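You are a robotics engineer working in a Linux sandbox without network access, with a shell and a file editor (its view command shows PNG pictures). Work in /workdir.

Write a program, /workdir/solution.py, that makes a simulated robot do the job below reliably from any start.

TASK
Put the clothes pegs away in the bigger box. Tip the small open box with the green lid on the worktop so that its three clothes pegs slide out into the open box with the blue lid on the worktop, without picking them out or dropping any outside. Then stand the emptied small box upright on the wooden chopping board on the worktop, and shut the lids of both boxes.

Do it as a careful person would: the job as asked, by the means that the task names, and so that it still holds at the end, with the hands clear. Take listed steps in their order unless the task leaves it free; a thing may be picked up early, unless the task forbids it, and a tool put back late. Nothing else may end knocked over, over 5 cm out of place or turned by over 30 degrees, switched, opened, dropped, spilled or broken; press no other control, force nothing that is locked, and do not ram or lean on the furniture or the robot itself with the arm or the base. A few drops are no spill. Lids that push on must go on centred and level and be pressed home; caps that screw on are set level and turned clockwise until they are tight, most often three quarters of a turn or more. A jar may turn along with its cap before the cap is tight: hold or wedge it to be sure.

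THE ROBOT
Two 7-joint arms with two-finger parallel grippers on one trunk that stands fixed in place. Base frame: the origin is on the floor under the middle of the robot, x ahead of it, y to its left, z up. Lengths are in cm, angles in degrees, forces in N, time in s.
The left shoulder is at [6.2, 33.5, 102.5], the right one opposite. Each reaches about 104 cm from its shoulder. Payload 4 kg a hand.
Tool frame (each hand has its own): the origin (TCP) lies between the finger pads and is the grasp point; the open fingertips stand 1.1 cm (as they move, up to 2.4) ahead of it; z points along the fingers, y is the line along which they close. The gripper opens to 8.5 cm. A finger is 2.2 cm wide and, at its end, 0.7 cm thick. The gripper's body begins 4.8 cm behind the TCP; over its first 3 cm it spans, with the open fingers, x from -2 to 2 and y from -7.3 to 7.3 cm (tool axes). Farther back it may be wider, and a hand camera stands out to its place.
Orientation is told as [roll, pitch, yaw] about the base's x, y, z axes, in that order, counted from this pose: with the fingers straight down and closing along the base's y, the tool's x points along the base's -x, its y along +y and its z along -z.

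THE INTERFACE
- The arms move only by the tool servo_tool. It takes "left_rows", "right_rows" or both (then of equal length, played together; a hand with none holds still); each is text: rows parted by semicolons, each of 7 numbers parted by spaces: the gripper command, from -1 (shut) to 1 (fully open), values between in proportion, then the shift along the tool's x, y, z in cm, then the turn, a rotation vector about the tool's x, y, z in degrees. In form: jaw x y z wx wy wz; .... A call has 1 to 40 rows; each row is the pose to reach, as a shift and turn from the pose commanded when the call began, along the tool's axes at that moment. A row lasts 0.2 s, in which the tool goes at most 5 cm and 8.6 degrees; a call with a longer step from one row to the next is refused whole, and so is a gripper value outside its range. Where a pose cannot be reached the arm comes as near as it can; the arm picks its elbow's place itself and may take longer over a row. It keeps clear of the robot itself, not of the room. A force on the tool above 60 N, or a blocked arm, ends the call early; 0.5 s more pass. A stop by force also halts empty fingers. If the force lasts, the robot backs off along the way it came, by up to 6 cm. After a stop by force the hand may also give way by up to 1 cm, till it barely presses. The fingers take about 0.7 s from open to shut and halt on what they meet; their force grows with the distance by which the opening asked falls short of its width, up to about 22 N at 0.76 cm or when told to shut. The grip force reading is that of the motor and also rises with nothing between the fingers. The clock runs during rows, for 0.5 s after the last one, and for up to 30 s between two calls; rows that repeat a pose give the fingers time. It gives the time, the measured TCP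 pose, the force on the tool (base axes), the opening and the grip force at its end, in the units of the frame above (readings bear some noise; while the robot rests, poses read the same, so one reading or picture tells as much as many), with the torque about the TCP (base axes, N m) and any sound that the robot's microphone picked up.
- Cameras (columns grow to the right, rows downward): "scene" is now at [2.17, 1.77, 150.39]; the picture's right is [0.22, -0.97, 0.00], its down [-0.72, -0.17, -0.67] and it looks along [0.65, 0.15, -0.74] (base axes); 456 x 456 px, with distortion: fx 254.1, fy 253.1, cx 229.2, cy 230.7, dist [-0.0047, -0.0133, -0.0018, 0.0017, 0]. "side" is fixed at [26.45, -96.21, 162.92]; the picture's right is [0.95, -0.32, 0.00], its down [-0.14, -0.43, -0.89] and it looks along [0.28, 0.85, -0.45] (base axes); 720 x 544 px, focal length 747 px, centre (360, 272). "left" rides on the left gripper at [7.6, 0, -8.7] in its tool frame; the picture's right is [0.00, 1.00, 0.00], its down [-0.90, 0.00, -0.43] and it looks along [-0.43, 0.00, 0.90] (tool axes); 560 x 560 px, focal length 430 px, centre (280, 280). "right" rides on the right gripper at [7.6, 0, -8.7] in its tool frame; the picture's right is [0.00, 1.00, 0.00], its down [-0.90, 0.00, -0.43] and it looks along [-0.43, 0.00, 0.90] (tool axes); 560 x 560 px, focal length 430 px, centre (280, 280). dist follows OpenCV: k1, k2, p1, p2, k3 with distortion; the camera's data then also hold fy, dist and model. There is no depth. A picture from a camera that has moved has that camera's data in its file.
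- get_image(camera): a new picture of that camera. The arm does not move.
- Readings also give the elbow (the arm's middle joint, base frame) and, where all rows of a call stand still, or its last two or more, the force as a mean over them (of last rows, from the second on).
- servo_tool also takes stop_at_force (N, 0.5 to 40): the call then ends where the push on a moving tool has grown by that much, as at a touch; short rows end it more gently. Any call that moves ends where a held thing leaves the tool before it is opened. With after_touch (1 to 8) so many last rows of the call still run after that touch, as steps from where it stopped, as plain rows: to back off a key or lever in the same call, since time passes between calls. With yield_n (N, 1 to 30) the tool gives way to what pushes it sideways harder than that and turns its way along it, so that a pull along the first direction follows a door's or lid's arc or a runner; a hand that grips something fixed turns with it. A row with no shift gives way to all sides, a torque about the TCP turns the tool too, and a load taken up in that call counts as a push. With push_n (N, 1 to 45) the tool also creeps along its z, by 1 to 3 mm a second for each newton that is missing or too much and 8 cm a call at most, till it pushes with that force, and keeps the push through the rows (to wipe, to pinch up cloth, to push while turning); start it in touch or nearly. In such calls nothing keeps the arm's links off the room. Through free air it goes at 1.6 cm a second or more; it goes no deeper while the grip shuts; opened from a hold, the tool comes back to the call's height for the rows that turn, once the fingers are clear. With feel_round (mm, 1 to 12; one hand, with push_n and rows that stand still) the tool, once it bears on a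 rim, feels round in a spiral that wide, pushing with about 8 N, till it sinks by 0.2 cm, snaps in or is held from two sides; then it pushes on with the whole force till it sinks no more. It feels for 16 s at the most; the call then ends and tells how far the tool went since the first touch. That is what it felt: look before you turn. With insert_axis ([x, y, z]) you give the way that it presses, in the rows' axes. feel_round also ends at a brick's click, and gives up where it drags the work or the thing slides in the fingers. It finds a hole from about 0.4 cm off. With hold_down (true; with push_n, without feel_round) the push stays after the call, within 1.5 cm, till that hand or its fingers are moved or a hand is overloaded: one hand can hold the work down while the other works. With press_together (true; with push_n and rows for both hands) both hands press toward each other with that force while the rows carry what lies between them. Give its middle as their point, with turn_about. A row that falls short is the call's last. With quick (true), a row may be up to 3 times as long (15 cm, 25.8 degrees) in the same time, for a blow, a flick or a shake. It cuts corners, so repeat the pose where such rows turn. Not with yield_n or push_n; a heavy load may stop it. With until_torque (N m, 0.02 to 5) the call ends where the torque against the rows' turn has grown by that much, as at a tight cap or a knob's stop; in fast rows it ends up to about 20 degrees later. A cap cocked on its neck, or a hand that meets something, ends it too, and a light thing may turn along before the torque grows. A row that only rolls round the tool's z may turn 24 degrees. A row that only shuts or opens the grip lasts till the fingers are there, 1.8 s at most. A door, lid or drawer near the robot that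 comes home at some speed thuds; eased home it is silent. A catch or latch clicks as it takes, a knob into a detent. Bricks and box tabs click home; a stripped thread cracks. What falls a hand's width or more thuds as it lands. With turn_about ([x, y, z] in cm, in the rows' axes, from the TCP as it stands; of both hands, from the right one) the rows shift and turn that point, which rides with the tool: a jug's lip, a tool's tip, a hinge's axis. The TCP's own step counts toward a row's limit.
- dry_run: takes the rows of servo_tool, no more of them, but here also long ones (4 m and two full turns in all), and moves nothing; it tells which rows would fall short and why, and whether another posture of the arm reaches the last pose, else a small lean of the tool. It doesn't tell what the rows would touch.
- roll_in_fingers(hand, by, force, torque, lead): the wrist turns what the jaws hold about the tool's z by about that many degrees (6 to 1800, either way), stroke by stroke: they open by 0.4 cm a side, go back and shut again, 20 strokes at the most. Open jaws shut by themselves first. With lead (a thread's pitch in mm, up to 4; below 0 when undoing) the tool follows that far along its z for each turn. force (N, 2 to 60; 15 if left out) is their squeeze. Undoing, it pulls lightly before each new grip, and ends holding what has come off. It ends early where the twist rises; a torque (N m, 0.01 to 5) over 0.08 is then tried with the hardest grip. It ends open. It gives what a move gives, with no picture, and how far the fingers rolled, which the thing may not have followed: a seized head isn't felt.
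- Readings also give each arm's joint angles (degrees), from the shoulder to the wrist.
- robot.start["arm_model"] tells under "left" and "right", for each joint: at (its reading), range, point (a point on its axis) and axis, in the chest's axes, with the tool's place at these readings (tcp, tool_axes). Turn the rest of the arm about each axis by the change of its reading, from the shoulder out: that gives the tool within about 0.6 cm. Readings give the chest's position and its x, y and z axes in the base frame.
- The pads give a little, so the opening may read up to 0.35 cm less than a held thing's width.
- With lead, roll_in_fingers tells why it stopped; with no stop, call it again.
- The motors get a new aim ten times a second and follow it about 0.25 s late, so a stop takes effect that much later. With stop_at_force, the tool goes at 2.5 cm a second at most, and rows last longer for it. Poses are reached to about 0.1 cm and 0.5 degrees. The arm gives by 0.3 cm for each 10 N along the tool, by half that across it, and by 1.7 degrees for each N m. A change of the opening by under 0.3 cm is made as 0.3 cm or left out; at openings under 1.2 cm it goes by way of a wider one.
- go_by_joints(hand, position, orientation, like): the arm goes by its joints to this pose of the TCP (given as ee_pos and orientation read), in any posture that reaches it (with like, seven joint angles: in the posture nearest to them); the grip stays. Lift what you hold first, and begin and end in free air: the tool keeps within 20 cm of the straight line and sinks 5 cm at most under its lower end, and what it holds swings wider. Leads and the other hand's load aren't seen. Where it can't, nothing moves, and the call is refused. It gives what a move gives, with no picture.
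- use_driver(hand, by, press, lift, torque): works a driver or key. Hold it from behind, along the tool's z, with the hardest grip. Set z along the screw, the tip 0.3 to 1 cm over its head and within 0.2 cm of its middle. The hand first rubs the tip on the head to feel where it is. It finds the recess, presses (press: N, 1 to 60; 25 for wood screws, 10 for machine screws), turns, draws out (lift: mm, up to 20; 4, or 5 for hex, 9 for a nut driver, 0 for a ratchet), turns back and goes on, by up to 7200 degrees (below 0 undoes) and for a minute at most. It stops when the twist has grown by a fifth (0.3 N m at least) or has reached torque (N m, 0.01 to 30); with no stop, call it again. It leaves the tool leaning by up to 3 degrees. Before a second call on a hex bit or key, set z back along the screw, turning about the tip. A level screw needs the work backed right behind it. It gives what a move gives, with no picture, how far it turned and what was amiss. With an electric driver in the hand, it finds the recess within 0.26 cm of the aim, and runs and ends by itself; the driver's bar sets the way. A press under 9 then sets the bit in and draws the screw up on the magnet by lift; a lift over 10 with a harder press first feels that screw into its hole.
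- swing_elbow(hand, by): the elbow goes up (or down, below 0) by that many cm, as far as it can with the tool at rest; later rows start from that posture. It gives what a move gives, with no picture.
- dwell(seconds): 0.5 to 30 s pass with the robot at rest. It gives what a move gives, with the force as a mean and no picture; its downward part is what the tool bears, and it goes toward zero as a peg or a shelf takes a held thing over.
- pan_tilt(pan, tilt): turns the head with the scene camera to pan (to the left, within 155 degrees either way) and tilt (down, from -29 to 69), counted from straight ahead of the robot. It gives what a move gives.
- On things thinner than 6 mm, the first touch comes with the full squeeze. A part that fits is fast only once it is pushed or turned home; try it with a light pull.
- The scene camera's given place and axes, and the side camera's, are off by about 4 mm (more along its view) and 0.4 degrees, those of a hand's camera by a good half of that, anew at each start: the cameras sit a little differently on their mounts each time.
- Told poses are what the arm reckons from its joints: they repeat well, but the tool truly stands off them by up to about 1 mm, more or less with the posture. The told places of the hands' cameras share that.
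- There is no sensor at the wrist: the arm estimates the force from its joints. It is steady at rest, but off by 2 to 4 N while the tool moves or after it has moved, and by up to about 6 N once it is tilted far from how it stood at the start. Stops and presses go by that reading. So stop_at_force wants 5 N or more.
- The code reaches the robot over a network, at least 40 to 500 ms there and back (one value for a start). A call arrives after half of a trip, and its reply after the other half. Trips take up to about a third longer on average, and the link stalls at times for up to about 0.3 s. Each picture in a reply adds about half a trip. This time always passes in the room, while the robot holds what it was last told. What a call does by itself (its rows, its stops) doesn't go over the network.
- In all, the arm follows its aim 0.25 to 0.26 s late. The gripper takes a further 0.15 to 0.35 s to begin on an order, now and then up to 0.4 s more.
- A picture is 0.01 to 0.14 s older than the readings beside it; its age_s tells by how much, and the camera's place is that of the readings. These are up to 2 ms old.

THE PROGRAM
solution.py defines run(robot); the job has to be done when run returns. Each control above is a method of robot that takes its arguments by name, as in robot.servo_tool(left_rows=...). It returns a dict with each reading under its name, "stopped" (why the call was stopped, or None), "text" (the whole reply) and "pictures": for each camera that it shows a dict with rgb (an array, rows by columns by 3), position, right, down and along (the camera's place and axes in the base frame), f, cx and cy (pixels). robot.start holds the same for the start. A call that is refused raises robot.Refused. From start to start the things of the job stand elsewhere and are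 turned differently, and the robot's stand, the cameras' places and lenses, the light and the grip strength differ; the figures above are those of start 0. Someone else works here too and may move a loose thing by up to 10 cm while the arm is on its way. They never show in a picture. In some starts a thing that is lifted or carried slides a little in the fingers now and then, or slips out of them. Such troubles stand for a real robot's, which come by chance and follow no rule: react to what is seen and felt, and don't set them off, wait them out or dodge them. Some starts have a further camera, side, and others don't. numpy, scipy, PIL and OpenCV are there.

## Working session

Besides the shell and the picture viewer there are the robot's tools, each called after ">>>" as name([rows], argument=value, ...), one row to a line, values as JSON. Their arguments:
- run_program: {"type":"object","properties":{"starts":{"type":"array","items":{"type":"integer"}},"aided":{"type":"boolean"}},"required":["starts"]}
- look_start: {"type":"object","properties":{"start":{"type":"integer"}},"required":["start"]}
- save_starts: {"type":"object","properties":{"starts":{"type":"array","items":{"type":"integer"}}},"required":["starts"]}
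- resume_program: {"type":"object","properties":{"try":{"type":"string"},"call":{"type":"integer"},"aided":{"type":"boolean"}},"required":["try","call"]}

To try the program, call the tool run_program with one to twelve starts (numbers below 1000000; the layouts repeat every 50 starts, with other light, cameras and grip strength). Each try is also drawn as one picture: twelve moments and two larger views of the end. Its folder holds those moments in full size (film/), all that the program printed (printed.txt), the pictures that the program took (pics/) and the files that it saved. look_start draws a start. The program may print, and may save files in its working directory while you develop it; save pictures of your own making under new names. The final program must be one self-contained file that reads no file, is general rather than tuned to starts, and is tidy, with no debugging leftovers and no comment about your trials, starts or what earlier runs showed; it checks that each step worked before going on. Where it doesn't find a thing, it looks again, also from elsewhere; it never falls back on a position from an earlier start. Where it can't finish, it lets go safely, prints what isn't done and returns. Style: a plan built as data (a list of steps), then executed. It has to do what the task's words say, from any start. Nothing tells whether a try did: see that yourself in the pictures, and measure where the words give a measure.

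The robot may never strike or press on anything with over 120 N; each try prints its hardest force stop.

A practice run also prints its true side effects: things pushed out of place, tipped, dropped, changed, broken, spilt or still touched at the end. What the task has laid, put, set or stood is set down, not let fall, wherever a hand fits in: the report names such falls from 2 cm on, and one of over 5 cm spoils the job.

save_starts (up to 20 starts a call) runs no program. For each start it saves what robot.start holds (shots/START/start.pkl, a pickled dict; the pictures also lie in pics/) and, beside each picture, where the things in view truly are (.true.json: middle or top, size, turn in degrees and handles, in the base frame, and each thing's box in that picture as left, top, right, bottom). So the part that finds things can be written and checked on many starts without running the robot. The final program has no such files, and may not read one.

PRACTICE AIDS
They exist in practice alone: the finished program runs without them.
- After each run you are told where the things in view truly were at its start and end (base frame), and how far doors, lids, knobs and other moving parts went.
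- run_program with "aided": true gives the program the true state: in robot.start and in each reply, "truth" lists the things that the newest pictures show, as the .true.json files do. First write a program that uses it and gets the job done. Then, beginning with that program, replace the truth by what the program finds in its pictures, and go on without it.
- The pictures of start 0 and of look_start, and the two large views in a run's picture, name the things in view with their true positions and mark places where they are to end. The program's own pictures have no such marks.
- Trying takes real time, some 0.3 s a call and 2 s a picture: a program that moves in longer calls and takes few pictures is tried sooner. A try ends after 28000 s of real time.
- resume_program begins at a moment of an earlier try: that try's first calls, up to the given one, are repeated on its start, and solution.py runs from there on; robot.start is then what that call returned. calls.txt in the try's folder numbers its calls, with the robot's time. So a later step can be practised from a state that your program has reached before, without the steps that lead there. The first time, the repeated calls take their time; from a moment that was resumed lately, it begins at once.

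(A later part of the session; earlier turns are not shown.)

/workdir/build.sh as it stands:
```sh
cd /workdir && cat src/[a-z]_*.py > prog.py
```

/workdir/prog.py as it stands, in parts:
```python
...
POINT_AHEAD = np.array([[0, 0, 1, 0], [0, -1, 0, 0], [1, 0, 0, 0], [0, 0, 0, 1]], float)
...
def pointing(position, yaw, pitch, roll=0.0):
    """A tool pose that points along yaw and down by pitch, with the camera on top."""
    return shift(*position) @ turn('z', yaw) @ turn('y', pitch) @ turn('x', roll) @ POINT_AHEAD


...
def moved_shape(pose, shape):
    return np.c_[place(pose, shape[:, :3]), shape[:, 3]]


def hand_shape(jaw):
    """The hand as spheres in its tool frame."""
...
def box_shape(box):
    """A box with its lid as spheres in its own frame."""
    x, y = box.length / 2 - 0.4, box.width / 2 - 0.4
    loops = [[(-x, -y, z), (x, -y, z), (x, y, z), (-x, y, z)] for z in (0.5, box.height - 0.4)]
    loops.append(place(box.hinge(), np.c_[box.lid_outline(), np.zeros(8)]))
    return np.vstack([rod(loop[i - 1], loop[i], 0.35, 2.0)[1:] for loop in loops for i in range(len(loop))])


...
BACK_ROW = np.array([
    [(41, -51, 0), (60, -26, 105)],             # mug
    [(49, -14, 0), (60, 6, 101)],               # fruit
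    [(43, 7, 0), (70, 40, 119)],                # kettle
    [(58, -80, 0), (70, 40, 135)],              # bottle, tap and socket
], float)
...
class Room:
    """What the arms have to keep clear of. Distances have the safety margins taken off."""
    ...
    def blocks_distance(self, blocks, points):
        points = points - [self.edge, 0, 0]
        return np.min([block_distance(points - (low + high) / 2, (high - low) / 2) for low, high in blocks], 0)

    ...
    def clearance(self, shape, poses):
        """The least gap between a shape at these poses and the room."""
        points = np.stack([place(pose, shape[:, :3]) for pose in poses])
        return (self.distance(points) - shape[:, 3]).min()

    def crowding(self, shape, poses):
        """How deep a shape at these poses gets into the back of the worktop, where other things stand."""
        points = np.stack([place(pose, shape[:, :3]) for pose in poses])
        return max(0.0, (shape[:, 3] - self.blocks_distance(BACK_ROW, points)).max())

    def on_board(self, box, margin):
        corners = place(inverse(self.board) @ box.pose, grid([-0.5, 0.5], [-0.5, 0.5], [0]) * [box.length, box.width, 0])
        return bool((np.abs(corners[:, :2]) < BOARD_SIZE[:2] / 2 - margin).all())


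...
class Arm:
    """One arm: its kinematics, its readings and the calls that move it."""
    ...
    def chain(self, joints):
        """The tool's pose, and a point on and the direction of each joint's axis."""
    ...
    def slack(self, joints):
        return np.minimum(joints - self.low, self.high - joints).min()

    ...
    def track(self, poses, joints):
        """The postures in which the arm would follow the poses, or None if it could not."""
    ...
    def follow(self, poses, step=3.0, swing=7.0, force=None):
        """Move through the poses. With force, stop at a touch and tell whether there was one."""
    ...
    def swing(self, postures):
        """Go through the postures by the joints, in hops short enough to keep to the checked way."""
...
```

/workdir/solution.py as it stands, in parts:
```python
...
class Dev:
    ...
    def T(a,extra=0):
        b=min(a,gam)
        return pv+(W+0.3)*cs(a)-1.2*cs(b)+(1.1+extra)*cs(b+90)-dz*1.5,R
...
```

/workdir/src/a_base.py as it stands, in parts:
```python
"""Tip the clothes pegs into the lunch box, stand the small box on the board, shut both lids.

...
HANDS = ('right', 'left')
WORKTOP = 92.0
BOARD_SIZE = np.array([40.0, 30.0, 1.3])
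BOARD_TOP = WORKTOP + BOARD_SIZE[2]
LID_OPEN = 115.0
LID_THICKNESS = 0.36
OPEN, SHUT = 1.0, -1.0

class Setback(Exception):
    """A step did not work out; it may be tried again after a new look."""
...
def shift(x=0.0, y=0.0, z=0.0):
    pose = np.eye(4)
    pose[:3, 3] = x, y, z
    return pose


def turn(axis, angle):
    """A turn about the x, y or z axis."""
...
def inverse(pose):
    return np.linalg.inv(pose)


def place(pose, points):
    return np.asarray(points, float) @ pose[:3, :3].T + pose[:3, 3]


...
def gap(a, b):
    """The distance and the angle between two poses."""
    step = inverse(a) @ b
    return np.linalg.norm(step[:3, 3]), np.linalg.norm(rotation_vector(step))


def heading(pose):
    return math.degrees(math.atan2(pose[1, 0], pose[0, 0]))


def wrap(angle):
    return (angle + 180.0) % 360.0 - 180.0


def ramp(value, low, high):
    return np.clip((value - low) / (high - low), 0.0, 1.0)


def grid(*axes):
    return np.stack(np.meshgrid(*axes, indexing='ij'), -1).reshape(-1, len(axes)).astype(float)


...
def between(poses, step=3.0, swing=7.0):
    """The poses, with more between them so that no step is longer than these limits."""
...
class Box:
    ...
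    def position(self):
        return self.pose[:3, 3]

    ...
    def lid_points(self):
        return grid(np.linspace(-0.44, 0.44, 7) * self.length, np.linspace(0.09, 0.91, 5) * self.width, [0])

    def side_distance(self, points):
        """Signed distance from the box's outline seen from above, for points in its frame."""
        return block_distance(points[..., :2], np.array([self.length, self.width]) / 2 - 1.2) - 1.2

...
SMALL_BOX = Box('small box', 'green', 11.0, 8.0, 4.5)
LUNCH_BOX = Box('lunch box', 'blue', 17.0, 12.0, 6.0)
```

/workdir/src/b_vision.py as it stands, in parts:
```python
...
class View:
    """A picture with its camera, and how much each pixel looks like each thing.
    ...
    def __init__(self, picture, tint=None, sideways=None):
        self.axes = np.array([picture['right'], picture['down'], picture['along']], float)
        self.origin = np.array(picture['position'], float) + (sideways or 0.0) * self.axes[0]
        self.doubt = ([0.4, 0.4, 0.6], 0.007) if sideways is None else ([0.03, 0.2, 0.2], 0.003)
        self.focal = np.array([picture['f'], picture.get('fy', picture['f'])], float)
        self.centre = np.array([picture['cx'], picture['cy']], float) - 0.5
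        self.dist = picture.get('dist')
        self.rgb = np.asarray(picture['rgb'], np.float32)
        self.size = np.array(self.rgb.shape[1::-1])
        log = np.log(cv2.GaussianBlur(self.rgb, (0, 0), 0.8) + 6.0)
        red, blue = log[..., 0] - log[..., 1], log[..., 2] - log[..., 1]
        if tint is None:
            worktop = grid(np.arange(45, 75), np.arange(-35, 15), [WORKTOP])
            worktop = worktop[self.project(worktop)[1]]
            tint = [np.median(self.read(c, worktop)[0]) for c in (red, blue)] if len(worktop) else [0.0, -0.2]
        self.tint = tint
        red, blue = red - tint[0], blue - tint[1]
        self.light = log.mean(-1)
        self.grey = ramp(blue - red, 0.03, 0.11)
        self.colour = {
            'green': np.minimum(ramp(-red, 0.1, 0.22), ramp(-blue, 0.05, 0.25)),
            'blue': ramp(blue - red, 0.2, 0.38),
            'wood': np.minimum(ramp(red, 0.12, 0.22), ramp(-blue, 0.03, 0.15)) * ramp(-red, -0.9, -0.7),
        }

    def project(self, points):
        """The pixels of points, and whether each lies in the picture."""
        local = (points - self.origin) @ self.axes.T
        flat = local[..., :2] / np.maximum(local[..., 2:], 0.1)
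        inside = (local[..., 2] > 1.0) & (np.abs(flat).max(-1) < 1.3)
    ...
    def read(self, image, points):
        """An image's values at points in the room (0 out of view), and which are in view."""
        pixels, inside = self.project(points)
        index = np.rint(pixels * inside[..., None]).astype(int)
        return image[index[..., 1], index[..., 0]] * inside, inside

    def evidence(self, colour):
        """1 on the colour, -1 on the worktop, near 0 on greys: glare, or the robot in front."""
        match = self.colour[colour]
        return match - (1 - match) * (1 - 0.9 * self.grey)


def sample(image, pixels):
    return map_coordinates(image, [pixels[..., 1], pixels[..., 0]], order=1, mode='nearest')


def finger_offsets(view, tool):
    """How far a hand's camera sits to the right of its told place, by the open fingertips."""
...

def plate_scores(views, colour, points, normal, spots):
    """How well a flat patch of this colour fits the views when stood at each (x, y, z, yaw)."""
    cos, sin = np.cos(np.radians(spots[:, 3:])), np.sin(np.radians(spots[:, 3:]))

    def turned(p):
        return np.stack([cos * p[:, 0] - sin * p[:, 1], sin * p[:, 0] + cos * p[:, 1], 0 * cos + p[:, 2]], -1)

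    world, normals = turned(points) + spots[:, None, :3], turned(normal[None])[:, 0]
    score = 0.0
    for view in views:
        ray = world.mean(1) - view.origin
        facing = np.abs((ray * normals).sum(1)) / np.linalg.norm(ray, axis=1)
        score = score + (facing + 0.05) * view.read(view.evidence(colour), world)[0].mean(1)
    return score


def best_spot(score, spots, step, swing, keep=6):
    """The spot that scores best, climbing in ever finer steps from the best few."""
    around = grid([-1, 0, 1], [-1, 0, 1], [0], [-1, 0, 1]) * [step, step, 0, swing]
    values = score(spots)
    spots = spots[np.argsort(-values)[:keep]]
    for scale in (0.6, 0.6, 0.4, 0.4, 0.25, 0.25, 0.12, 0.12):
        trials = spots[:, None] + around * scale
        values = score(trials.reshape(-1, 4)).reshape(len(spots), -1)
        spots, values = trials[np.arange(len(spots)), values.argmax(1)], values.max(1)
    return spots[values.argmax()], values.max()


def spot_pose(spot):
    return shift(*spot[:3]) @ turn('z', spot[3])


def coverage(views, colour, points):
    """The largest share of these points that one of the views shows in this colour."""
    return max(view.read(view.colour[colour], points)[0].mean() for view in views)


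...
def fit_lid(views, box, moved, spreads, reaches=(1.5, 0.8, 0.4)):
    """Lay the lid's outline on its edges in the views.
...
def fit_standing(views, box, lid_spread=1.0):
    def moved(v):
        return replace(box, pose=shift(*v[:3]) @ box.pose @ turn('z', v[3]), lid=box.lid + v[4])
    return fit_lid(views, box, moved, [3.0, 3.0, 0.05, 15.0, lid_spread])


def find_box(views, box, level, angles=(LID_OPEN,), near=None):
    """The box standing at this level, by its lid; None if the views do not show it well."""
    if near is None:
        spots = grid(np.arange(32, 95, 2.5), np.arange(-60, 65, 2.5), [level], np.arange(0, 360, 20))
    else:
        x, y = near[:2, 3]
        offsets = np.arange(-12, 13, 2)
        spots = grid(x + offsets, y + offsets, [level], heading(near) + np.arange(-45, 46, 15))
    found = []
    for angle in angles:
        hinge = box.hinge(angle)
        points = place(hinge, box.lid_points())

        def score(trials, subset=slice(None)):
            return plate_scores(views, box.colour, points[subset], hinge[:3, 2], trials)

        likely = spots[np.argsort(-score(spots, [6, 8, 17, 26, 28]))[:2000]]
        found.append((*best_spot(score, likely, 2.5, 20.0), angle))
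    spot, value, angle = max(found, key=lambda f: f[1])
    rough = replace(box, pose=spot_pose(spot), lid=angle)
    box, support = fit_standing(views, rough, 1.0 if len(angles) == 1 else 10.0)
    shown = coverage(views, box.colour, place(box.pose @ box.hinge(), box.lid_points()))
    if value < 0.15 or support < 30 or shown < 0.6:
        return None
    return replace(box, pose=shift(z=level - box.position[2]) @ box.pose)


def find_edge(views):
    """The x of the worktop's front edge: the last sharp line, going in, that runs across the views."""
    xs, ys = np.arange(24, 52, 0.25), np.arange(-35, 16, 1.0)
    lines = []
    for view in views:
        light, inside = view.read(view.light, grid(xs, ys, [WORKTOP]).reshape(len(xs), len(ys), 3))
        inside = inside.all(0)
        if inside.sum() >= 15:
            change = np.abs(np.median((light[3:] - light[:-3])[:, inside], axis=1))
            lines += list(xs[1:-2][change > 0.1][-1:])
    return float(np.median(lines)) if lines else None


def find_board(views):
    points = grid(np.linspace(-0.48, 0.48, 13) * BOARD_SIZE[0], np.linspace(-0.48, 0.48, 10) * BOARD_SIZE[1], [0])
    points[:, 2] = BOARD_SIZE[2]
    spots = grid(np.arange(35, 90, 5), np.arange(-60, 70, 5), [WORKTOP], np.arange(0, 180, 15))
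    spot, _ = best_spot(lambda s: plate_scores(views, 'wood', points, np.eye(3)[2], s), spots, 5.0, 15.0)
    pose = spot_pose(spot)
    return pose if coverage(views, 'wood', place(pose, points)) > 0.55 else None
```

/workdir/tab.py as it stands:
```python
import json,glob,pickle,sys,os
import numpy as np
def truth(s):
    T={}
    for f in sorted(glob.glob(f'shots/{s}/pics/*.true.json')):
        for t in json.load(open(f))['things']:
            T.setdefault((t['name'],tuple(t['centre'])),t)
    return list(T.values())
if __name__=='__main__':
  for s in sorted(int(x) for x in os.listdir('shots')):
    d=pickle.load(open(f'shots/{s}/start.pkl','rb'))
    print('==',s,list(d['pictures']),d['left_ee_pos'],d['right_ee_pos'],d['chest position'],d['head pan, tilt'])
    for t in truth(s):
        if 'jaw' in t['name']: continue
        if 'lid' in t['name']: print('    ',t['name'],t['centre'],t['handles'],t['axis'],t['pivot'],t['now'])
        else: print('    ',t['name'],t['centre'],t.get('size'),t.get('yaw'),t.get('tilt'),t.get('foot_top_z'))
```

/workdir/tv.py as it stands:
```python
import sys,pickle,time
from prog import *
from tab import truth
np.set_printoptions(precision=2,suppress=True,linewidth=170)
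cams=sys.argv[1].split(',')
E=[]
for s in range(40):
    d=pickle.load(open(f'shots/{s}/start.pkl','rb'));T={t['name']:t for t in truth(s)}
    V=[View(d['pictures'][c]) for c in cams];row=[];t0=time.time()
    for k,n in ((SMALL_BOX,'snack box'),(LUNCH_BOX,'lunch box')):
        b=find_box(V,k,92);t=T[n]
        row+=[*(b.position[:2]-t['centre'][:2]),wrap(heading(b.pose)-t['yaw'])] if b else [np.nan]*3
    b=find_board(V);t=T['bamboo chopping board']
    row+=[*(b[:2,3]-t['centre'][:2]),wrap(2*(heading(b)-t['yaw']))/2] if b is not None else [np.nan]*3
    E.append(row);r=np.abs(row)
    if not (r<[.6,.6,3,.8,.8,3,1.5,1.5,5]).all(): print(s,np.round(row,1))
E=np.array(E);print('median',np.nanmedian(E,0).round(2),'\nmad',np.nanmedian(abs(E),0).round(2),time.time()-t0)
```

```bash
cd /workdir && cat > src/d_plan.py <<'E'
# ---------------------------------------------------------------- ways of doing each thing

LIP = np.array([0.0, -SMALL_BOX.width / 2, SMALL_BOX.height])
POUR_ROLLS = (0, 30, 55, 75, 90, 100, 110, 120, 130)
LID_HANDOVER = 35.0
AJAR = -0.3


@dataclass
class Way:
    """One way for a hand to do a thing: the tool poses that it would go through."""
    cost: float
    poses: list
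    hands: tuple = HANDS
    detail: object = None


def facing(side):
    """Turns the small box so that its lid is on the hand's left (side 1) or right (side -1)."""
    return turn('z', 90 - 90 * side)


def end_grip(side):
    """The tool's pose in the small box's frame when the fingers span the box from one end."""
    return facing(side) @ pointing((-2.9, 0, 2.25), 0, 23)


def end_approach(box, side):
    """Tool poses that lead to the end grip: a high one, one to look from, and the grip itself."""
    start, tool = box.pose @ facing(side), end_grip(1)
    return [start @ shift(x, 0, z) @ tool for x, z in ((-8, 8), (-6.5, 1.2), (0, 0))]


def loaded_shape(box, grip, jaw=OPEN):
    """The hand with the box in it, in the tool frame; grip is the tool's pose in the box's frame."""
    return np.vstack([hand_shape(jaw), moved_shape(inverse(grip), box_shape(box))])


def carry_route(room, shape, start, goal, spin=None, pivot=np.eye(4)):
    """The lowest clear way up, across and down for a held thing, which only turns about the vertical."""
    start, goal = start @ pivot, goal @ pivot
    spin = heading(goal @ inverse(start)) if spin is None else spin
    offset = goal[:3, 3] - start[:3, 3]
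    for lift in (3, 5, 7, 9, 12, 15, 18, 21, 24):
        across = []
        for share in np.linspace(0, 1, 2 + int(abs(spin) / 40)):
            pose = turn('z', share * spin) @ start
            pose[:3, 3] = start[:3, 3] + share * offset
            pose[2, 3] = max(pose[2, 3], min(start[2, 3], goal[2, 3]) + lift)
            across.append(pose)
        route = [pose @ inverse(pivot) for pose in (start, *across, goal)]
        if (room.clearance(shape, between(route[1:-1], 2.5, 10)) > 1.2
                and room.clearance(shape, between(route[:2], 1.5)[1:] + between(route[-2:], 1.5)[:-1]) > -0.1):
            return route[1:]
    return None


def tipped(side, yaw, slope, roll):
    """The small box's pose with its lip at the origin, rolled over the lip, its far end sloping down."""
    return (turn('z', yaw) @ turn('y', slope * min(1.0, roll / 55)) @ turn('x', side * roll)
            @ facing(side) @ shift(*-LIP))


def lowest_lip(lunch, shape, poses, places):
    """How low the lip can sink over each place, for each of these poses of the shape about the lip."""
    points = np.stack([place(pose, shape[:, :3]) for pose in poses])[None] + places[:, None, None]
    height = np.full(points.shape[:2], 30.0)
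    for _ in range(9):
        raised = points + height[..., None, None] * [0, 0, 1]
        room = np.minimum(lunch.distance(raised), raised[..., 2] - WORKTOP) - shape[:, 3]
        height -= np.minimum(1.15 * (room.min(-1) - 1.0), 12.0)
    return height


def pours(room, small, side, grip, rolls=POUR_ROLLS):
    """Ways to tip the small box over the lunch box: low, and with the pegs landing far from its walls."""
    lunch = room.lunch
    shape = loaded_shape(small, grip)
    places = place(lunch.pose, grid(np.arange(-4, 4.1, 1.0), np.arange(-3, 3.1, 1.0), [0]))
    ways = []
    for yaw, slope in itertools.product(range(-90, 91, 10), (10, 20, 30)):
        landing = place(turn('z', yaw), grid([-3.0, 5.0], [0, -3.0 * side], [0]))
        margin = -lunch.side_distance(place(inverse(lunch.pose), places[:, None] + landing)).max(1) - 0.3
        good = np.argsort(-margin)[:16]
        good = good[margin[good] > 1.2]
        if not len(good):
            continue
        tools = [tipped(side, yaw, slope, roll) @ grip for roll in rolls]
        height = lowest_lip(lunch, shape[::2], [tools[5], tools[-1]], places[good]).max(1)
        best = good[np.argmin(np.maximum(height, 7) - 1.5 * np.minimum(margin[good], 3.5))]
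        heights = np.maximum(lowest_lip(lunch, shape, tools, places[best][None])[0], 6.5)
        heights = np.maximum.accumulate(heights[::-1])[::-1]
        poses = [shift(*places[best]) @ shift(z=z) @ tool for z, tool in zip(heights, tools)]
        if replace(room, small=None).clearance(shape, between(poses, 2.0, 10)) > 0:
            ways.append(Way(heights[5] - 1.5 * min(margin[best], 3.5) + 0.06 * slope + 0.01 * abs(yaw)
                            + 0.7 * room.crowding(shape, poses), poses, detail=(side, yaw)))
    return sorted(ways, key=lambda way: way.cost)


def rim_grips(box):
    """The tool's poses in a box's frame when the fingers pinch its front wall from above."""
    return [pointing((0, 0.14 - box.width / 2, box.height + 0.5), yaw, 90) for yaw in (0, 180)]


def rim_moves(room, goal):
    """Ways to move the small box by its rim to another pose."""
    small, rest = room.small, replace(room, small=None)
    spin = wrap(heading(goal) - heading(small.pose))
    for grip, turned in itertools.product(rim_grips(small), {spin, spin - math.copysign(360, spin)}):
        if abs(turned) > 230:
            continue
        start, end = small.pose @ grip, goal @ grip
        route = carry_route(rest, loaded_shape(small, grip, AJAR), start, end, turned, inverse(grip))
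        if route and rest.clearance(hand_shape(AJAR), [start, shift(z=7) @ start, end, shift(z=7) @ end]) > 0:
            yield Way(0.01 * abs(turned), [shift(z=7) @ start, start, *route, shift(z=7) @ end], detail=(grip, turned))


def free_stands(room, side, yaw):
    """Poses on the worktop, the nearest first, where the small box has room for the end grip."""
    rest, shape = replace(room, small=None), loaded_shape(room.small, end_grip(side))
    spots = grid(room.edge + np.arange(11, 30, 3), np.arange(-24, 25, 3), [WORKTOP])
    for spot in spots[np.argsort(np.linalg.norm(spots - room.small.position, axis=1))]:
        box = replace(room.small, pose=shift(*spot) @ turn('z', yaw) @ facing(side))
        if replace(rest, board=None).distance(box.position + [0, 0, 9]) < 6:
            continue
        poses = [shift(0, y, 0.5) @ pose for pose in end_approach(box, side) for y in (-1.5, 1.5)]
        if rest.clearance(shape, poses) > 0.3 and not rest.crowding(shape, poses):
            yield box.pose


def board_stands(room, small, side):
    """Poses for the small box on the board with what they cost, the middle of the board first."""
    stands = []
    for x, y, yaw in grid([0, -3, -6, 3], [0, -3, -6, -9, 3], range(-45, 76, 15)):
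        pose = shift(*room.board[:2, 3], BOARD_TOP) @ shift(x, y) @ turn('z', yaw) @ facing(side)
        if room.on_board(replace(small, pose=pose), 2.0):
            stands.append((0.6 * math.hypot(x, y) + 0.02 * abs(yaw - 15), pose))
    return sorted(stands, key=lambda stand: stand[0])


def lid_pinch(box, end, slant):
    """Tool poses that pinch a lid's corner from one end of the box and turn the lid most of the way."""
    corner = shift(end * (box.length / 2 - 1.5), box.width - 1.3, 0)
    tool = corner @ turn('y', 90 - 90 * -end) @ turn('z', -slant) @ turn('x', -90) @ POINT_AHEAD
    arc = [box.pose @ box.hinge(angle) @ tool for angle in np.linspace(box.lid, LID_HANDOVER, 12)]
    return [arc[0] @ shift(z=-9), *arc, arc[-1] @ shift(z=-6)]


def lid_pinches(room):
    rest, shape = replace(room, small=None), hand_shape(AJAR)
    for end, slant in itertools.product((-1, 1), (25, 40, 60)):
        poses = lid_pinch(room.small, end, slant)
        if rest.clearance(shape, poses) > 0.5:
            yield Way(0.02 * slant + room.crowding(shape, poses), poses, detail=(end, slant))


def lid_push(box, attitude):
    """Tool poses in which the shut fingertips lead a lid down, and the lid's angle at each.

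    The side of the fingers takes the lid by its edge until the lid has come round under their tips.
    """
    hinge = box.pose @ box.hinge(0) @ shift(z=-0.12)
    turned = inverse(hinge) @ attitude
    turned[:3, 3] = 0
    wrist = math.degrees(math.atan2(-turned[2, 2], -turned[1, 2]))
    angles = [box.lid + 12, *np.linspace(box.lid + 4, 0, 2 + int(box.lid / 7))]
    poses = []
    for angle, spare in zip(angles, [0.7] + [0] * len(angles)):
        _, back, out = turn('x', min(angle, wrist))[:3, :3].T
        edge = place(turn('x', angle), (0, box.width + 0.9, 0.3))
        depth = 1.0 + 1.4 * ramp(wrist - angle, 0, 30)
        tip = edge - depth * back + (spare + np.abs(out @ turned[:3, :3]) @ [1.1, 0.7, 0.5]) * out
        poses.append(hinge @ shift(*tip) @ turned @ shift(z=-1.9))
    return poses, np.minimum(angles, box.lid), wrist


def lid_pushes(room, box):
    shape = hand_shape(SHUT)
    knuckles = shape[shape[:, 2] < -0.9]
    rest = replace(room, **{'small' if box.colour == SMALL_BOX.colour else 'lunch': None})
    for yaw, pitch, roll in grid(range(-75, 76, 15), (32, 40, 50, 62, 76), (0, -35, 35, -70, 70)):
        attitude = pointing((0, 0, 0), yaw, pitch, roll)
        poses, angles, wrist = lid_push(box, attitude)
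        if wrist < min(box.lid + 12, 36):
            continue
        entry = shift(z=max(2.0, 0.3 * box.width - 0.03 * wrist)) @ poses[0] @ shift(z=-5)
        path = [entry, *poses, shift(z=4) @ poses[-1] @ shift(z=-3)]
        if rest.clearance(shape, path[::3]) < 0.5:
            continue
        spare = min((replace(box, lid=angle).distance(place(pose, knuckles[:, :3])) - knuckles[:, 3]).min()
                    for pose, angle in list(zip(poses, angles))[1::2])
        if spare > 0.0:
            yield Way(0.12 * max(0, min(box.lid, 88) - wrist) + 0.04 * max(0, wrist - 115) + 0.01 * abs(roll)
                      + 0.03 * max(0, 60 - pitch) + 3 * max(0, 0.7 - spare) + room.crowding(shape, path[::3]),
                      path, detail=attitude)


E
cat > src/e_job.py <<'E'
# ---------------------------------------------------------------- the job

class Job:
    """What is known about the room and the job, and the steps that carry the job on."""

    def __init__(self, robot):
        self.robot = robot
        self.readings = dict(robot.start)
        self.arms = {name: Arm(robot, self.readings, name) for name in HANDS}
        self.first_views = {name: View(picture) for name, picture in robot.start['pictures'].items()}
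        self.offsets = {name: finger_offsets(self.first_views[name], self.arms[name].pose) for name in HANDS}
        self.room = None
        self.surveyed = self.emptied = self.stood = self.cleared = False
        self.shut = set()
        self.holder = None      # the arm that has the small box in its end grip
        self.side = 1           # the side of that hand on which the lid is
        self.grip = None        # that tool's pose in the small box's frame
        self.pourings = self.resettings = 0

    # ------------------------------------------------------------ looking

    def view(self, camera):
        picture = self.robot.get_image(camera=camera)['pictures'][camera]
        tint = self.first_views[camera].tint
        if camera not in HANDS:
            return View(picture, tint)
        if self.arms[camera].width > 8.4:
            self.offsets[camera] += finger_offsets(View(picture, tint), self.arms[camera].pose)
        return View(picture, tint, float(np.median(self.offsets[camera])) if self.offsets[camera] else None)

    def look(self):
        return [self.view(camera) for camera in self.first_views]

    def search(self, what, finder, views=None, about=None):
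        """What the finder makes of the views; failing that, of views from other places."""
        found = finder(views or self.look())
        free = [arm for arm in self.arms.values() if arm is not self.holder]
        target = np.array([self.room.edge + 25, 0, WORKTOP]) if about is None else about
        for yaw, aside in ((None, 0), (-20, 0), (40, 0), (-50, -15), (10, 25)):
            if found is not None:
                break
            self.park(*free)
            if yaw is not None:
                poses = [pointing(target + [0, aside, 0], yaw + change, 35) @ turn('y', 15) @ shift(z=-distance)
                         for change in (0, -25, 25) for distance in (30, 42)]
                hands = tuple(arm.name for arm in free)
                ways = [Way(i, [pose], hands) for i, pose in enumerate(poses)
                        if self.room.clearance(hand_shape(OPEN), [pose]) > 2]
                try:
                    self.go_to_start(ways, 'look from elsewhere')
                except Setback:
                    continue
            found = finder(self.look())
        if found is None:
            raise Setback(f'the {what} is not to be seen')
        return found

    def locate(self, which, views=None, angles=None):
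        """Find a box anew, first near where it was last seen. Tells whether it is still there."""
        known = getattr(self.room, which)
        kind = known or {'small': SMALL_BOX, 'lunch': LUNCH_BOX}[which]
        levels = (BOARD_TOP, WORKTOP) if which == 'small' and self.emptied else (WORKTOP,)

        def finder(seen):
            for near, level in itertools.product([kind.pose, None] if known else [None], levels):
                box = find_box(seen, kind, level, angles or (kind.lid,), near, self.room.edge)
                if box is not None and (level == WORKTOP or self.room.on_board(box, -3.0)):
                    return box
            return None

        box = self.search(kind.name, finder, views, known and known.position)
        setattr(self.room, which, box)
        distance, angle = gap(known.pose, box.pose) if known else (0, 0)
        return distance < 1.5 and angle < 8 and abs(box.lid - kind.lid) < 15

    def locate_board(self, views=None):
        self.room.board = self.search('chopping board', find_board, views)

    def confirm(self, which, views=None):
        if not self.locate(which, views):
            raise Setback(f'the {getattr(self.room, which).name} is no longer where it was')

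    # ------------------------------------------------------------ moving

    def park_pose(self, arm):
        return pointing((40, 38 * arm.outward, 130), -42 * arm.outward, 40)

    def arm_clearance(self, arm, postures, hand=None, parked=True):
        """The least gap between the arm in these postures and the room or the other arm."""
        other = next(a for a in self.arms.values() if a is not arm)
        there = next(other.postures(self.park_pose(other))) if parked else other.joints
        theirs = other.shape(there, hand_shape(OPEN)[::3])
        spheres = np.vstack([arm.shape(joints, hand) for joints in postures])
        apart = np.linalg.norm(spheres[:, None, :3] - theirs[:, :3], axis=-1) - theirs[:, 3] - 3.0
        room = self.room.distance(spheres[:, :3])
        room = np.minimum(room, np.maximum(self.room.blocks_distance(BACK_ROW, spheres[:, :3]), spheres[:, 3] + 1.6))
        return (np.minimum(room, apart.min(1)) - spheres[:, 3]).min()

    def strain(self, arm, poses, joints):
        """How hard it is for the arm to follow the poses from this posture; None if it cannot."""
        path = arm.track(poses, joints)
        if path is None or self.arm_clearance(arm, [*path[::3], path[-1]]) < 1.0:
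            return None
        return 0.15 * max(0, 25 - arm.slack(path)) + 0.04 * max(0, 25 - np.abs(path[:, 5]).min())

    def free_way(self, arm, goal, parked=True):
        """Postures through which the empty hand swings clear of everything to the goal, or None."""
        hand, start = hand_shape(arm.jaw)[::2], arm.joints
        margin = min(3.0, self.arm_clearance(arm, [start, goal], hand, parked) - 0.2)

        def eased(joints):
            tool = arm.chain(joints)[0]
            tracks = (arm.track([tool, shift(-back, 0, up) @ tool], joints)
                      for back, up in ((0, 12), (14, 4), (12, 16), (24, 12)))
            return [track[-1] for track in tracks if track is not None]

        parks = list(arm.postures(self.park_pose(arm)))
        park_from, park_to = (min(parks, key=lambda q: np.abs(q - end).sum()) for end in (start, goal))
        leaving, arriving = [[]] + [[q] for q in eased(start)], [[]] + [[q] for q in eased(goal)]
        checked = {}

        def clear(a, b):
            key = (a.tobytes(), b.tobytes())
            if key not in checked:
                line = np.linspace(a, b, 2 + int(np.abs(b - a).max() / 6))
                checked[key] = self.arm_clearance(arm, line, hand, parked) > margin
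            return checked[key]

        for middle, first, last in itertools.product(([], [park_from, park_to]), leaving, arriving):
            way = [*first, *middle, *last, goal]
            if all(clear(a, b) for a, b in zip([start, *way], way)):
                return way
        return None

    def park(self, *arms):
        for arm in arms:
            if gap(arm.pose, self.park_pose(arm))[0] < 3:
                continue
            postures = sorted(arm.postures(self.park_pose(arm)), key=lambda q: np.abs(q - arm.joints).sum())
            way = next(filter(None, (self.free_way(arm, q, parked=False) for q in postures[:3])), None)
            if way is None:
                raise Setback(f'the {arm.name} arm has no clear way back')
            arm.swing(way)

    def rank(self, ways, limit=150):
        """The ways that an arm can follow, as (cost, way, arm, first posture), the cheapest first."""
        ranked = []
        for way in itertools.islice(ways, limit):
            if len(ranked) > 3 and way.cost > ranked[0][0]:
                break
            for arm in (self.arms[name] for name in way.hands):
                for joints in arm.postures(way.poses[0]):
                    strain = self.strain(arm, way.poses, joints)
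                    if strain is not None:
                        ranked.append((way.cost + strain + 0.004 * np.abs(joints - arm.joints).max(), way, arm, joints))
            ranked.sort(key=lambda entry: entry[0])
        return ranked

    def go_to_start(self, ways, purpose, jaw=OPEN, ranked=None):
        """Choose the best of the ways and bring its hand to its first pose."""
        for _, way, arm, joints in (ranked or self.rank(sorted(ways, key=lambda w: w.cost)))[:12]:
            self.park(*(a for a in self.arms.values() if a is not arm and a is not self.holder))
            route = self.free_way(arm, joints, parked=False)
            if route is not None:
                arm.swing(route)
                if arm.jaw != jaw:
                    arm.grip(jaw)
                return arm, way
        raise Setback(f'no arm can {purpose}')

    def set_down(self, arm, pose):
        """Lower what the hand holds until it bears on what is below."""
        arm.follow([shift(z=0.8) @ pose], step=1.5)
        arm.follow([shift(z=-0.25) @ pose], step=0.15, force=8)

    # ------------------------------------------------------------ the small box in the hand

    def feel_grip(self, view=None):
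        """Make sure that the small box is in the hand, and see how it sits there."""
        arm = self.holder
        if not 7.3 < arm.width < 8.3:
            self.holder = None
            arm.grip(OPEN)
            raise Setback('the small box is not in the hand')
        view, tool, small = view or self.view(arm.name), arm.pose, self.room.small
        fits = []
        for pitch in (0, -12, 12, -24, 24):
            def moved(v, pitch=pitch):
                slid = shift(v[0], v[1], v[2]) @ turn('y', pitch + v[3]) @ turn('x', v[4])
                return replace(small, pose=tool @ slid @ inverse(self.grip), lid=small.lid + v[5])
            fits.append(fit_lid([view], moved(np.zeros(6)), moved, [1.0, 0.1, 1.0, 10.0, 1.0, 1.5]))
            if fits[0][1] >= 45:
                break
        box, support = max(fits, key=lambda fit: fit[1])
        if support >= 20:
            self.grip = inverse(box.pose) @ tool
        return replace(small, pose=tool @ inverse(self.grip))

    def carry(self, ways, purpose):
        """Carry the small box to the first pose of the best way that its arm can go on with."""
        arm, rest = self.holder, replace(self.room, small=None)
        shape, best = loaded_shape(self.room.small, self.grip), None
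        for way in ways:
            if best and way.cost > best[0]:
                break
            if arm.track([arm.pose, way.poses[0]], arm.joints) is None:
                continue
            route = carry_route(rest, shape, arm.pose, way.poses[0], pivot=inverse(self.grip))
            strain = route and self.strain(arm, [arm.pose, *route, *way.poses], arm.joints)
            if strain is not None and (best is None or way.cost + strain < best[0]):
                best = way.cost + strain, way, route
        if best is None:
            raise Setback(f'the {arm.name} arm cannot {purpose}')
        arm.follow(best[2], step=2.5, swing=5.0)
        return best[1]

    def release(self):
        """Open the hand and draw it away from the small box."""
        arm, self.holder = self.holder, None
        box = replace(self.room.small, pose=arm.pose @ inverse(self.grip))
        self.room.small = replace(box, pose=shift(*box.position) @ turn('z', heading(box.pose)))
        arm.grip(OPEN)
        away = self.room.small.pose @ facing(self.side)
        arm.follow([away @ shift(x, 0, z) @ inverse(away) @ arm.pose for x, z in ((-6.5, 1.2), (-8, 8))], step=1.5)

    def move_by_rim(self, goals):
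        """Pinch the small box's front wall and stand the box at the first goal that can be reached."""
        ways = [replace(way, cost=way.cost + rank, detail=(*way.detail, goal))
                for rank, goal in enumerate(goals) for way in rim_moves(self.room, goal)]
        arm, way = self.go_to_start(ways, 'move the small box by its rim', AJAR)
        self.confirm('small')
        grip, _, goal = way.detail
        start, route = self.room.small.pose @ grip, way.poses[2:-1]
        arm.follow([shift(z=3) @ start])
        try:
            if arm.follow([start], step=0.6, force=10):
                raise Setback('the fingers met something above the rim')
            arm.grip(SHUT)
            if not 0.08 < arm.width < 0.8:
                raise Setback('the fingers missed the rim')
            arm.follow(route[:-1], step=2.0, swing=6.0)
            self.set_down(arm, route[-1])
            self.room.small = replace(self.room.small, pose=goal)
        finally:
            arm.grip(AJAR)
            arm.follow([shift(z=7) @ arm.pose])

    # ------------------------------------------------------------ the steps

    def survey(self):
        edge = find_edge(list(self.first_views.values()))
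        self.room = Room(edge or 32.0)
        self.park(*self.arms.values())
        views = self.look()
        if edge is None:
            self.room.edge = self.search("worktop's edge", find_edge, views)
        self.locate_board(views)
        self.locate('lunch', views)
        self.locate('small', views)
        self.surveyed = True

    def courses(self):
        """Ways to grip and pour, from where the small box stands or from where it could be stood."""
        room, rest, ways = self.room, replace(self.room, small=None), []
        for side in (1, -1):
            grip, options = end_grip(side), pours(room, room.small, side, end_grip(side))
            shape = loaded_shape(room.small, grip)
            stands = [(0.0, room.small.pose)]
            for yaw in (0, -35, 35):
                stands += [(4.0 + 3 * self.resettings + 0.01 * abs(yaw), pose)
                           for pose in itertools.islice(free_stands(room, side, yaw), 1)]
            for extra, stand in stands:
                approach = end_approach(replace(room.small, pose=stand), side)
                if abs(heading(stand @ facing(side))) < 100 and rest.clearance(hand_shape(OPEN), approach) > 0.05:
                    ways += [(pour.cost + extra, approach, shape, pour, (side, stand if extra else None))
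                             for pour in options]
        for cost, approach, shape, pour, detail in sorted(ways, key=lambda way: way[0]):
            route = carry_route(rest, shape, approach[-1], pour.poses[0], pivot=inverse(end_grip(detail[0])))
            if route:
                yield Way(cost, [*approach, *route, *pour.poses], detail=detail)

    def take(self):
        """Take the small box by one end, first standing it anew if the pour needs that."""
        ranked = self.rank(self.courses())
        if not ranked:
            self.surveyed = False
            raise Setback('no arm can tip the small box over the lunch box')
        if ranked[0][1].detail[1] is not None:
            self.move_by_rim([ranked[0][1].detail[1]])
            self.resettings += 1
            self.locate('small')
            return
        arm, way = self.go_to_start(None, 'grip the small box', ranked=[r for r in ranked if r[1].detail[1] is None])
        side = way.detail[0]
        self.confirm('small')
        arm.follow(end_approach(self.room.small, side)[:2], step=2.0)
        try:
            self.confirm('small', [self.view(arm.name), self.view('scene')])
            arm.follow(end_approach(self.room.small, side)[1:2])
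            if arm.follow(end_approach(self.room.small, side)[2:], step=0.5, force=12):
                raise Setback('the hand met something on its way round the small box')
            arm.grip(SHUT)
            self.holder, self.side, self.grip = arm, side, end_grip(side)
            self.feel_grip()
            distance, angle = gap(self.grip, end_grip(side))
            if distance > 1.2 or angle > 10:
                raise Setback('the small box sits badly in the hand')
        except Setback:
            self.holder = None
            arm.grip(OPEN)
            arm.follow(way.poses[1::-1], step=1.5)
            self.locate('small')
            raise
        arm.follow([shift(z=2.5) @ arm.pose], step=0.8)

    def pour(self):
        arm = self.holder
        self.feel_grip()
        rolls = (*POUR_ROLLS[:-1], POUR_ROLLS[-1] + 8 * min(self.pourings, 2))
        way = self.carry(pours(self.room, self.room.small, self.side, self.grip, rolls), 'reach over the lunch box')
        lunch, grip, views = self.room.lunch, self.grip, self.look()
        self.feel_grip(views[list(self.first_views).index(arm.name)])
        self.confirm('lunch', views)
        distance, angle = gap(grip, self.grip)
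        if distance > 0.6 or angle > 4:
            raise Setback('the small box has slid in the fingers')
        poses = [self.room.lunch.pose @ inverse(lunch.pose) @ pose for pose in way.poses]
        self.pourings += 1
        try:
            arm.follow(poses[:4], step=1.0, swing=5.0)
            arm.follow(poses[4:] + [poses[-1]] * 4, step=0.6, swing=2.2)
        finally:
            if 7.3 < arm.width:
                nearest = int(np.argmin([gap(arm.pose, pose)[1] for pose in poses]))
                arm.follow(poses[nearest::-1], step=1.5)
        view = self.view(arm.name)
        if peg_share([view], self.feel_grip(view)) > 0.03:
            raise Setback('a peg is still in the small box')
        self.emptied = True

    def stand(self):
        small = self.room.small
        if self.holder is None:
            self.locate('small')
            self.locate_board()
            if not self.room.on_board(self.room.small, 1.0):
                self.move_by_rim([pose for side in (1, -1) for _, pose in board_stands(self.room, small, side)[:4]])
        else:
            self.feel_grip()
            level = end_grip(self.side)
            level[:3, 3] = self.grip[:3, 3]
            stands = board_stands(self.room, small, self.side)
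            way = self.carry([Way(cost, [shift(z=3) @ pose @ level], detail=pose) for cost, pose in stands],
                             'reach over the board')
            self.locate_board()
            if not self.room.on_board(replace(small, pose=way.detail), 2.0):
                raise Setback('the board is no longer where it was')
            self.feel_grip()
            self.set_down(self.holder, way.detail @ level)
            self.release()
        self.locate('small')
        if self.room.small.position[2] < BOARD_TOP - 0.5 or not self.room.on_board(self.room.small, 0.5):
            raise Setback('the small box does not stand on the board')
        self.stood = True

    def turn_small_lid(self):
        """The light box would slide away from a push, so its lid is held and turned."""
        arm, way = self.go_to_start(list(lid_pinches(self.room)), 'reach the green lid', AJAR)
        self.confirm('small')
        poses = lid_pinch(self.room.small, *way.detail)
        try:
            arm.follow([poses[0], poses[1] @ shift(z=-4)])
            if arm.follow([poses[1]], step=0.6, force=10):
                raise Setback('the fingers met the green lid')
            arm.grip(SHUT)
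            arm.follow(poses[1:-1], step=1.0, swing=5.0)
            self.room.small = replace(self.room.small, lid=LID_HANDOVER)
        finally:
            arm.grip(AJAR - 0.25)
            arm.follow([arm.pose @ shift(z=-6)], step=1.5)
        self.locate('small', angles=LID_ANGLES)

    def push_lid(self, which):
        box = getattr(self.room, which)
        arm, way = self.go_to_start(list(lid_pushes(self.room, box)), f'reach the {box.colour} lid', SHUT)
        self.confirm(which)
        box = getattr(self.room, which)
        poses = lid_push(box, way.detail)[0]
        try:
            arm.follow(poses[:1], step=1.5)
            arm.follow(poses[1:-1], step=1.2)
            touched = arm.follow([shift(z=-0.9) @ poses[-1]], step=0.15, force=9)
            pressed = touched and arm.pose[2, 3] < poses[-1][2, 3] + 0.3
            setattr(self.room, which, replace(box, lid=0.0))
        finally:
            arm.follow([shift(z=4) @ arm.pose @ shift(z=-3)])
        self.park(arm)
        self.locate(which, angles=LID_ANGLES)
        if not pressed or abs(getattr(self.room, which).lid) > 8:
            raise Setback(f'the {box.colour} lid has not shut')
        self.shut.add(which)

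    def shut_small(self):
        if self.room.small.lid > LID_HANDOVER + 20:
            self.turn_small_lid()
        if self.room.small.lid > LID_HANDOVER + 20:
            raise Setback('the green lid has not turned')
        self.push_lid('small')

    def shut_lunch(self):
        self.locate('lunch', angles=LID_ANGLES)
        self.push_lid('lunch')

    def clear(self):
        """Take the hands away, and see that everything is as it should be."""
        self.park(*self.arms.values())
        views = self.look()
        self.locate_board(views)
        for which in ('small', 'lunch'):
            self.locate(which, views, LID_ANGLES)
            if abs(getattr(self.room, which).lid) > 8:
                self.shut.discard(which)
        self.stood = self.room.on_board(self.room.small, 0.0)
        self.cleared = self.stood and len(self.shut) == 2

    def give_up(self):
        """Stand the small box down if it is in a hand, and take the hands away."""
        if self.holder is not None:
            stands = itertools.islice(free_stands(self.room, self.side, 0), 10)
            way = self.carry([Way(i, [shift(z=3) @ pose @ self.grip]) for i, pose in enumerate(stands)], 'put the box down')
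            self.set_down(self.holder, shift(z=-3) @ way.poses[0])
            self.release()
        self.park(*self.arms.values())


# ---------------------------------------------------------------- the plan

@dataclass(frozen=True)
class Step:
    text: str
    action: object
    done: object
    tries: int


PLAN = [
    Step('find the boxes and the board', Job.survey, lambda job: job.surveyed, 3),
    Step('take the small box', Job.take, lambda job: job.emptied or job.holder is not None, 9),
    Step('tip the pegs into the lunch box', Job.pour, lambda job: job.emptied, 8),
    Step('stand the small box on the board', Job.stand, lambda job: job.stood, 6),
    Step('shut the small box', Job.shut_small, lambda job: 'small' in job.shut, 6),
    Step('shut the lunch box', Job.shut_lunch, lambda job: 'lunch' in job.shut, 6),
    Step('take the hands away and check', Job.clear, lambda job: job.cleared, 3),
]


def run(robot):
    """Always do the first step of the plan that is not done, until all are or one has no tries left."""
    job = Job(robot)
    tries = {step: step.tries for step in PLAN}
    while undone := [step for step in PLAN if not step.done(job)]:
        step = undone[0]
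        if not tries[step]:
            try:
                job.give_up()
            except (Setback, robot.Refused) as trouble:
                print(f'while letting go: {trouble}')
            print('Not done: ' + '; '.join(step.text for step in undone) + '.')
            return
        tries[step] -= 1
        try:
            step.action(job)
        except (Setback, robot.Refused) as trouble:
            print(f'{step.text}: {trouble}')
    print('The pegs are in the lunch box, the small box stands on the board and both lids are shut.')
E
python - <<'E'
s=open('/workdir/src/b_vision.py').read()
a=s.index("def find_box(");b=s.index("def find_edge(")
s=s[:a]+'''def find_box(views, box, level, angles, near, edge):
    """The box standing at this level with its lid at about one of the angles; None if not seen well."""
    if near is None:
        spots = grid(edge + np.arange(0, 54, 2.5), np.arange(-60, 65, 2.5), [level], np.arange(0, 360, 20))
    else:
        x, y = near[:2, 3]
        offsets = np.arange(-12, 13, 2)
        spots = grid(x + offsets, y + offsets, [level], heading(near) + np.arange(-45, 46, 15))
    beside = grid([-0.68, 0.68], [0.25, 0.6, 0.95], [0]) * [box.length, box.width, 0]
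    beside = np.vstack([beside, grid([-0.35 * box.length, 0.35 * box.length], [1.25 * box.width], [0])])
    found = []
    for angle in angles:
        hinge = box.hinge(angle)
        points, around = place(hinge, box.lid_points()), place(hinge, beside)

        def score(trials, subset=slice(None)):
            return plate_scores(views, box.colour, points[subset], around, hinge[:3, 2], trials)

        likely = spots[np.argsort(-score(spots, [6, 8, 17, 26, 28]))[:1500]]
        found.append((*best_spot(score, likely, 2.5, 20.0), angle))
    spot, value, angle = max(found, key=lambda f: f[1])
    rough = replace(box, pose=spot_pose(spot), lid=angle)
    box, support = fit_standing(views, rough, 1.0 if len(angles) == 1 else 10.0)
    shown = coverage(views, box.colour, place(box.pose @ box.hinge(), box.lid_points()))
    if value < 0.15 or support < 30 or shown < 0.6:
        return None
    return replace(box, pose=shift(z=level - box.position[2]) @ box.pose)


def peg_share(views, box):
    """The largest share of a box's floor that a view shows in a peg's strong colour."""
    floor = grid(np.linspace(-1, 1, 40) * (box.length / 2 - 0.7), np.linspace(-1, 1, 30) * (box.width / 2 - 0.6), [1.0])
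    return coverage(views, 'peg', place(box.pose, floor))


'''+s[b:]
a=s.index("def plate_scores(");b=s.index("def best_spot(")
s=s[:a]+'''def plate_scores(views, colour, points, around, normal, spots):
    """How well a flat patch fits the views at each (x, y, z, yaw): the colour on it and not around it."""
    cos, sin = np.cos(np.radians(spots[:, 3:])), np.sin(np.radians(spots[:, 3:]))

    def turned(p):
        return np.stack([cos * p[:, 0] - sin * p[:, 1], sin * p[:, 0] + cos * p[:, 1], 0 * cos + p[:, 2]], -1)

    points, around = (turned(p) + spots[:, None, :3] for p in (points, around))
    normals, score = turned(normal[None])[:, 0], 0.0
    for view in views:
        ray = points.mean(1) - view.origin
        square = np.abs((ray * normals).sum(1)) / np.linalg.norm(ray, axis=1)
        score = (score + (square + 0.05) * view.read(view.evidence[colour], points)[0].mean(1)
                 - square * view.read(view.colour[colour], around)[0].mean(1))
    return score


'''+s[b:]
a=s.index("    def evidence(");b=s.index("def sample(")
s=s[:a].rstrip()+"\n\n\n"+s[b:]
s=s.replace("        self.grey = ramp(blue - red, 0.03, 0.11)\n","")
s=s.replace('''* ramp(-red, -0.9, -0.7),
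        }
''','''* ramp(-red, -0.9, -0.7),
            'peg': ramp(np.maximum(np.abs(blue - red), red), 0.85, 1.0),
        }
        # Greys say little: they may be glare, or the robot in front. The worktop's tint speaks against.
        against = 1 - 0.9 * ramp(blue - red, 0.03, 0.11)
        self.evidence = {name: match - (1 - match) * against for name, match in self.colour.items()}
''')
s=s.replace("plate_scores(views, 'wood', points, np.eye(3)[2], s)","plate_scores(views, 'wood', points, around, np.eye(3)[2], s)")
s=s.replace("    points[:, 2] = BOARD_SIZE[2]\n","    points[:, 2] = BOARD_SIZE[2]\n    around = grid([-0.6, 0.6], [-0.62, 0, 0.62], [0]) * BOARD_SIZE\n")
open('/workdir/src/b_vision.py','w').write(s)
s=open('/workdir/src/a_base.py').read()
s=s.replace("LID_OPEN = 115.0\n","LID_OPEN = 115.0\nLID_ANGLES = (0.0, 18.0, 36.0, 55.0, 75.0, 95.0, LID_OPEN)\n")
open('/workdir/src/a_base.py','w').write(s)
s=open('/workdir/tv.py').read()
s=s.replace("find_box(V,k,92)","find_box(V,k,92,(115,),None,T['snack box']['centre'][0]-13.8)")
open('/workdir/tv.py','w').write(s)
E
sh build.sh; python tv.py scene,left,right,side; python tv.py scene,left,right
```

```text
0 [ 0.4  0.1 -0.  -1.4  0.9  1.1  0.2 -0.1  0. ]
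6 [  0.1  -0.1  -0.1  16.4  39.6 156.6   0.7   0.2  -3. ]
11 [ 0.1 -0.3 -0.1  0.4 -0.   0.1 -2.4 -0.4  0.4]
13 [-0.2 -0.3  0.5  8.5  2.4 -0.6 -0.5 -0.6 -0. ]
17 [  0.1   0.1  -0.   51.4  28.8 153.3  -2.   -0.8   1. ]
34 [ 0.  -0.1  0.1  1.  -1.   0.6 -0.7  0.4  2.6]
35 [ 0.5 -0.1 -0.8  0.1 -0.5  0.2  0.5  2.  -0.2]
37 [ 0.4 -0.4 -0.4 -0.5 -0.2  0.1  0.2 -1.8  1. ]
median [ 0.13 -0.08 -0.05  0.07 -0.03  0.05 -0.3  -0.3   0.  ] 
mad [0.19 0.12 0.18 0.14 0.16 0.21 0.5  0.45 0.78] 0.8594896793365479
0 [ 0.4  0.2 -0.  18.7  9.7 42.7  0.2 -0.1  0. ]
6 [  0.2   0.   -0.1   3.1  38.7 132.6   0.7  -0.4  -1.2]
7 [ 0.  -0.2 -0.5  nan  nan  nan  0.  -0.1 -0. ]
13 [-0.1 -0.1  0.4  1.4 -0.5  1.1 -0.5 -0.6 -0. ]
16 [ 0.3  0.  -0.5  0.2  0.2 -0.  -0.8  1.5  1. ]
17 [ 0.2  0.1 -0.1 -0.1  0.7 -0.1 -3.6 -0.4 -0.1]
20 [  0.1  -0.1  -0.2 -30.9  13.9 -56.9  -2.7  -0.3   0.8]
23 [ 0.6  0.2 -0.1  nan  nan  nan -0.3  0.5  1. ]
25 [ 0.1 -0.  -0.   nan  nan  nan -0.6 -0.4  1.9]
26 [ nan  nan  nan  0.1 -0.   0.8 -0.4 -0.9  0.9]
30 [   0.1    0.    -0.2   32.4    7.5 -149.8    0.1   -0.4   -0.8]
34 [-0.6  0.   0.2  nan  nan  nan -1.1  0.4  0.8]
39 [ 0.4 -0.2 -0.1  nan  nan  nan -0.9 -0.5  2.6]
median [ 0.15 -0.01 -0.13  0.06  0.08 -0.12 -0.25 -0.4   0.03] 
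mad [0.18 0.12 0.19 0.2  0.2  0.23 0.45 0.45 0.8 ] 0.6703777313232422
```

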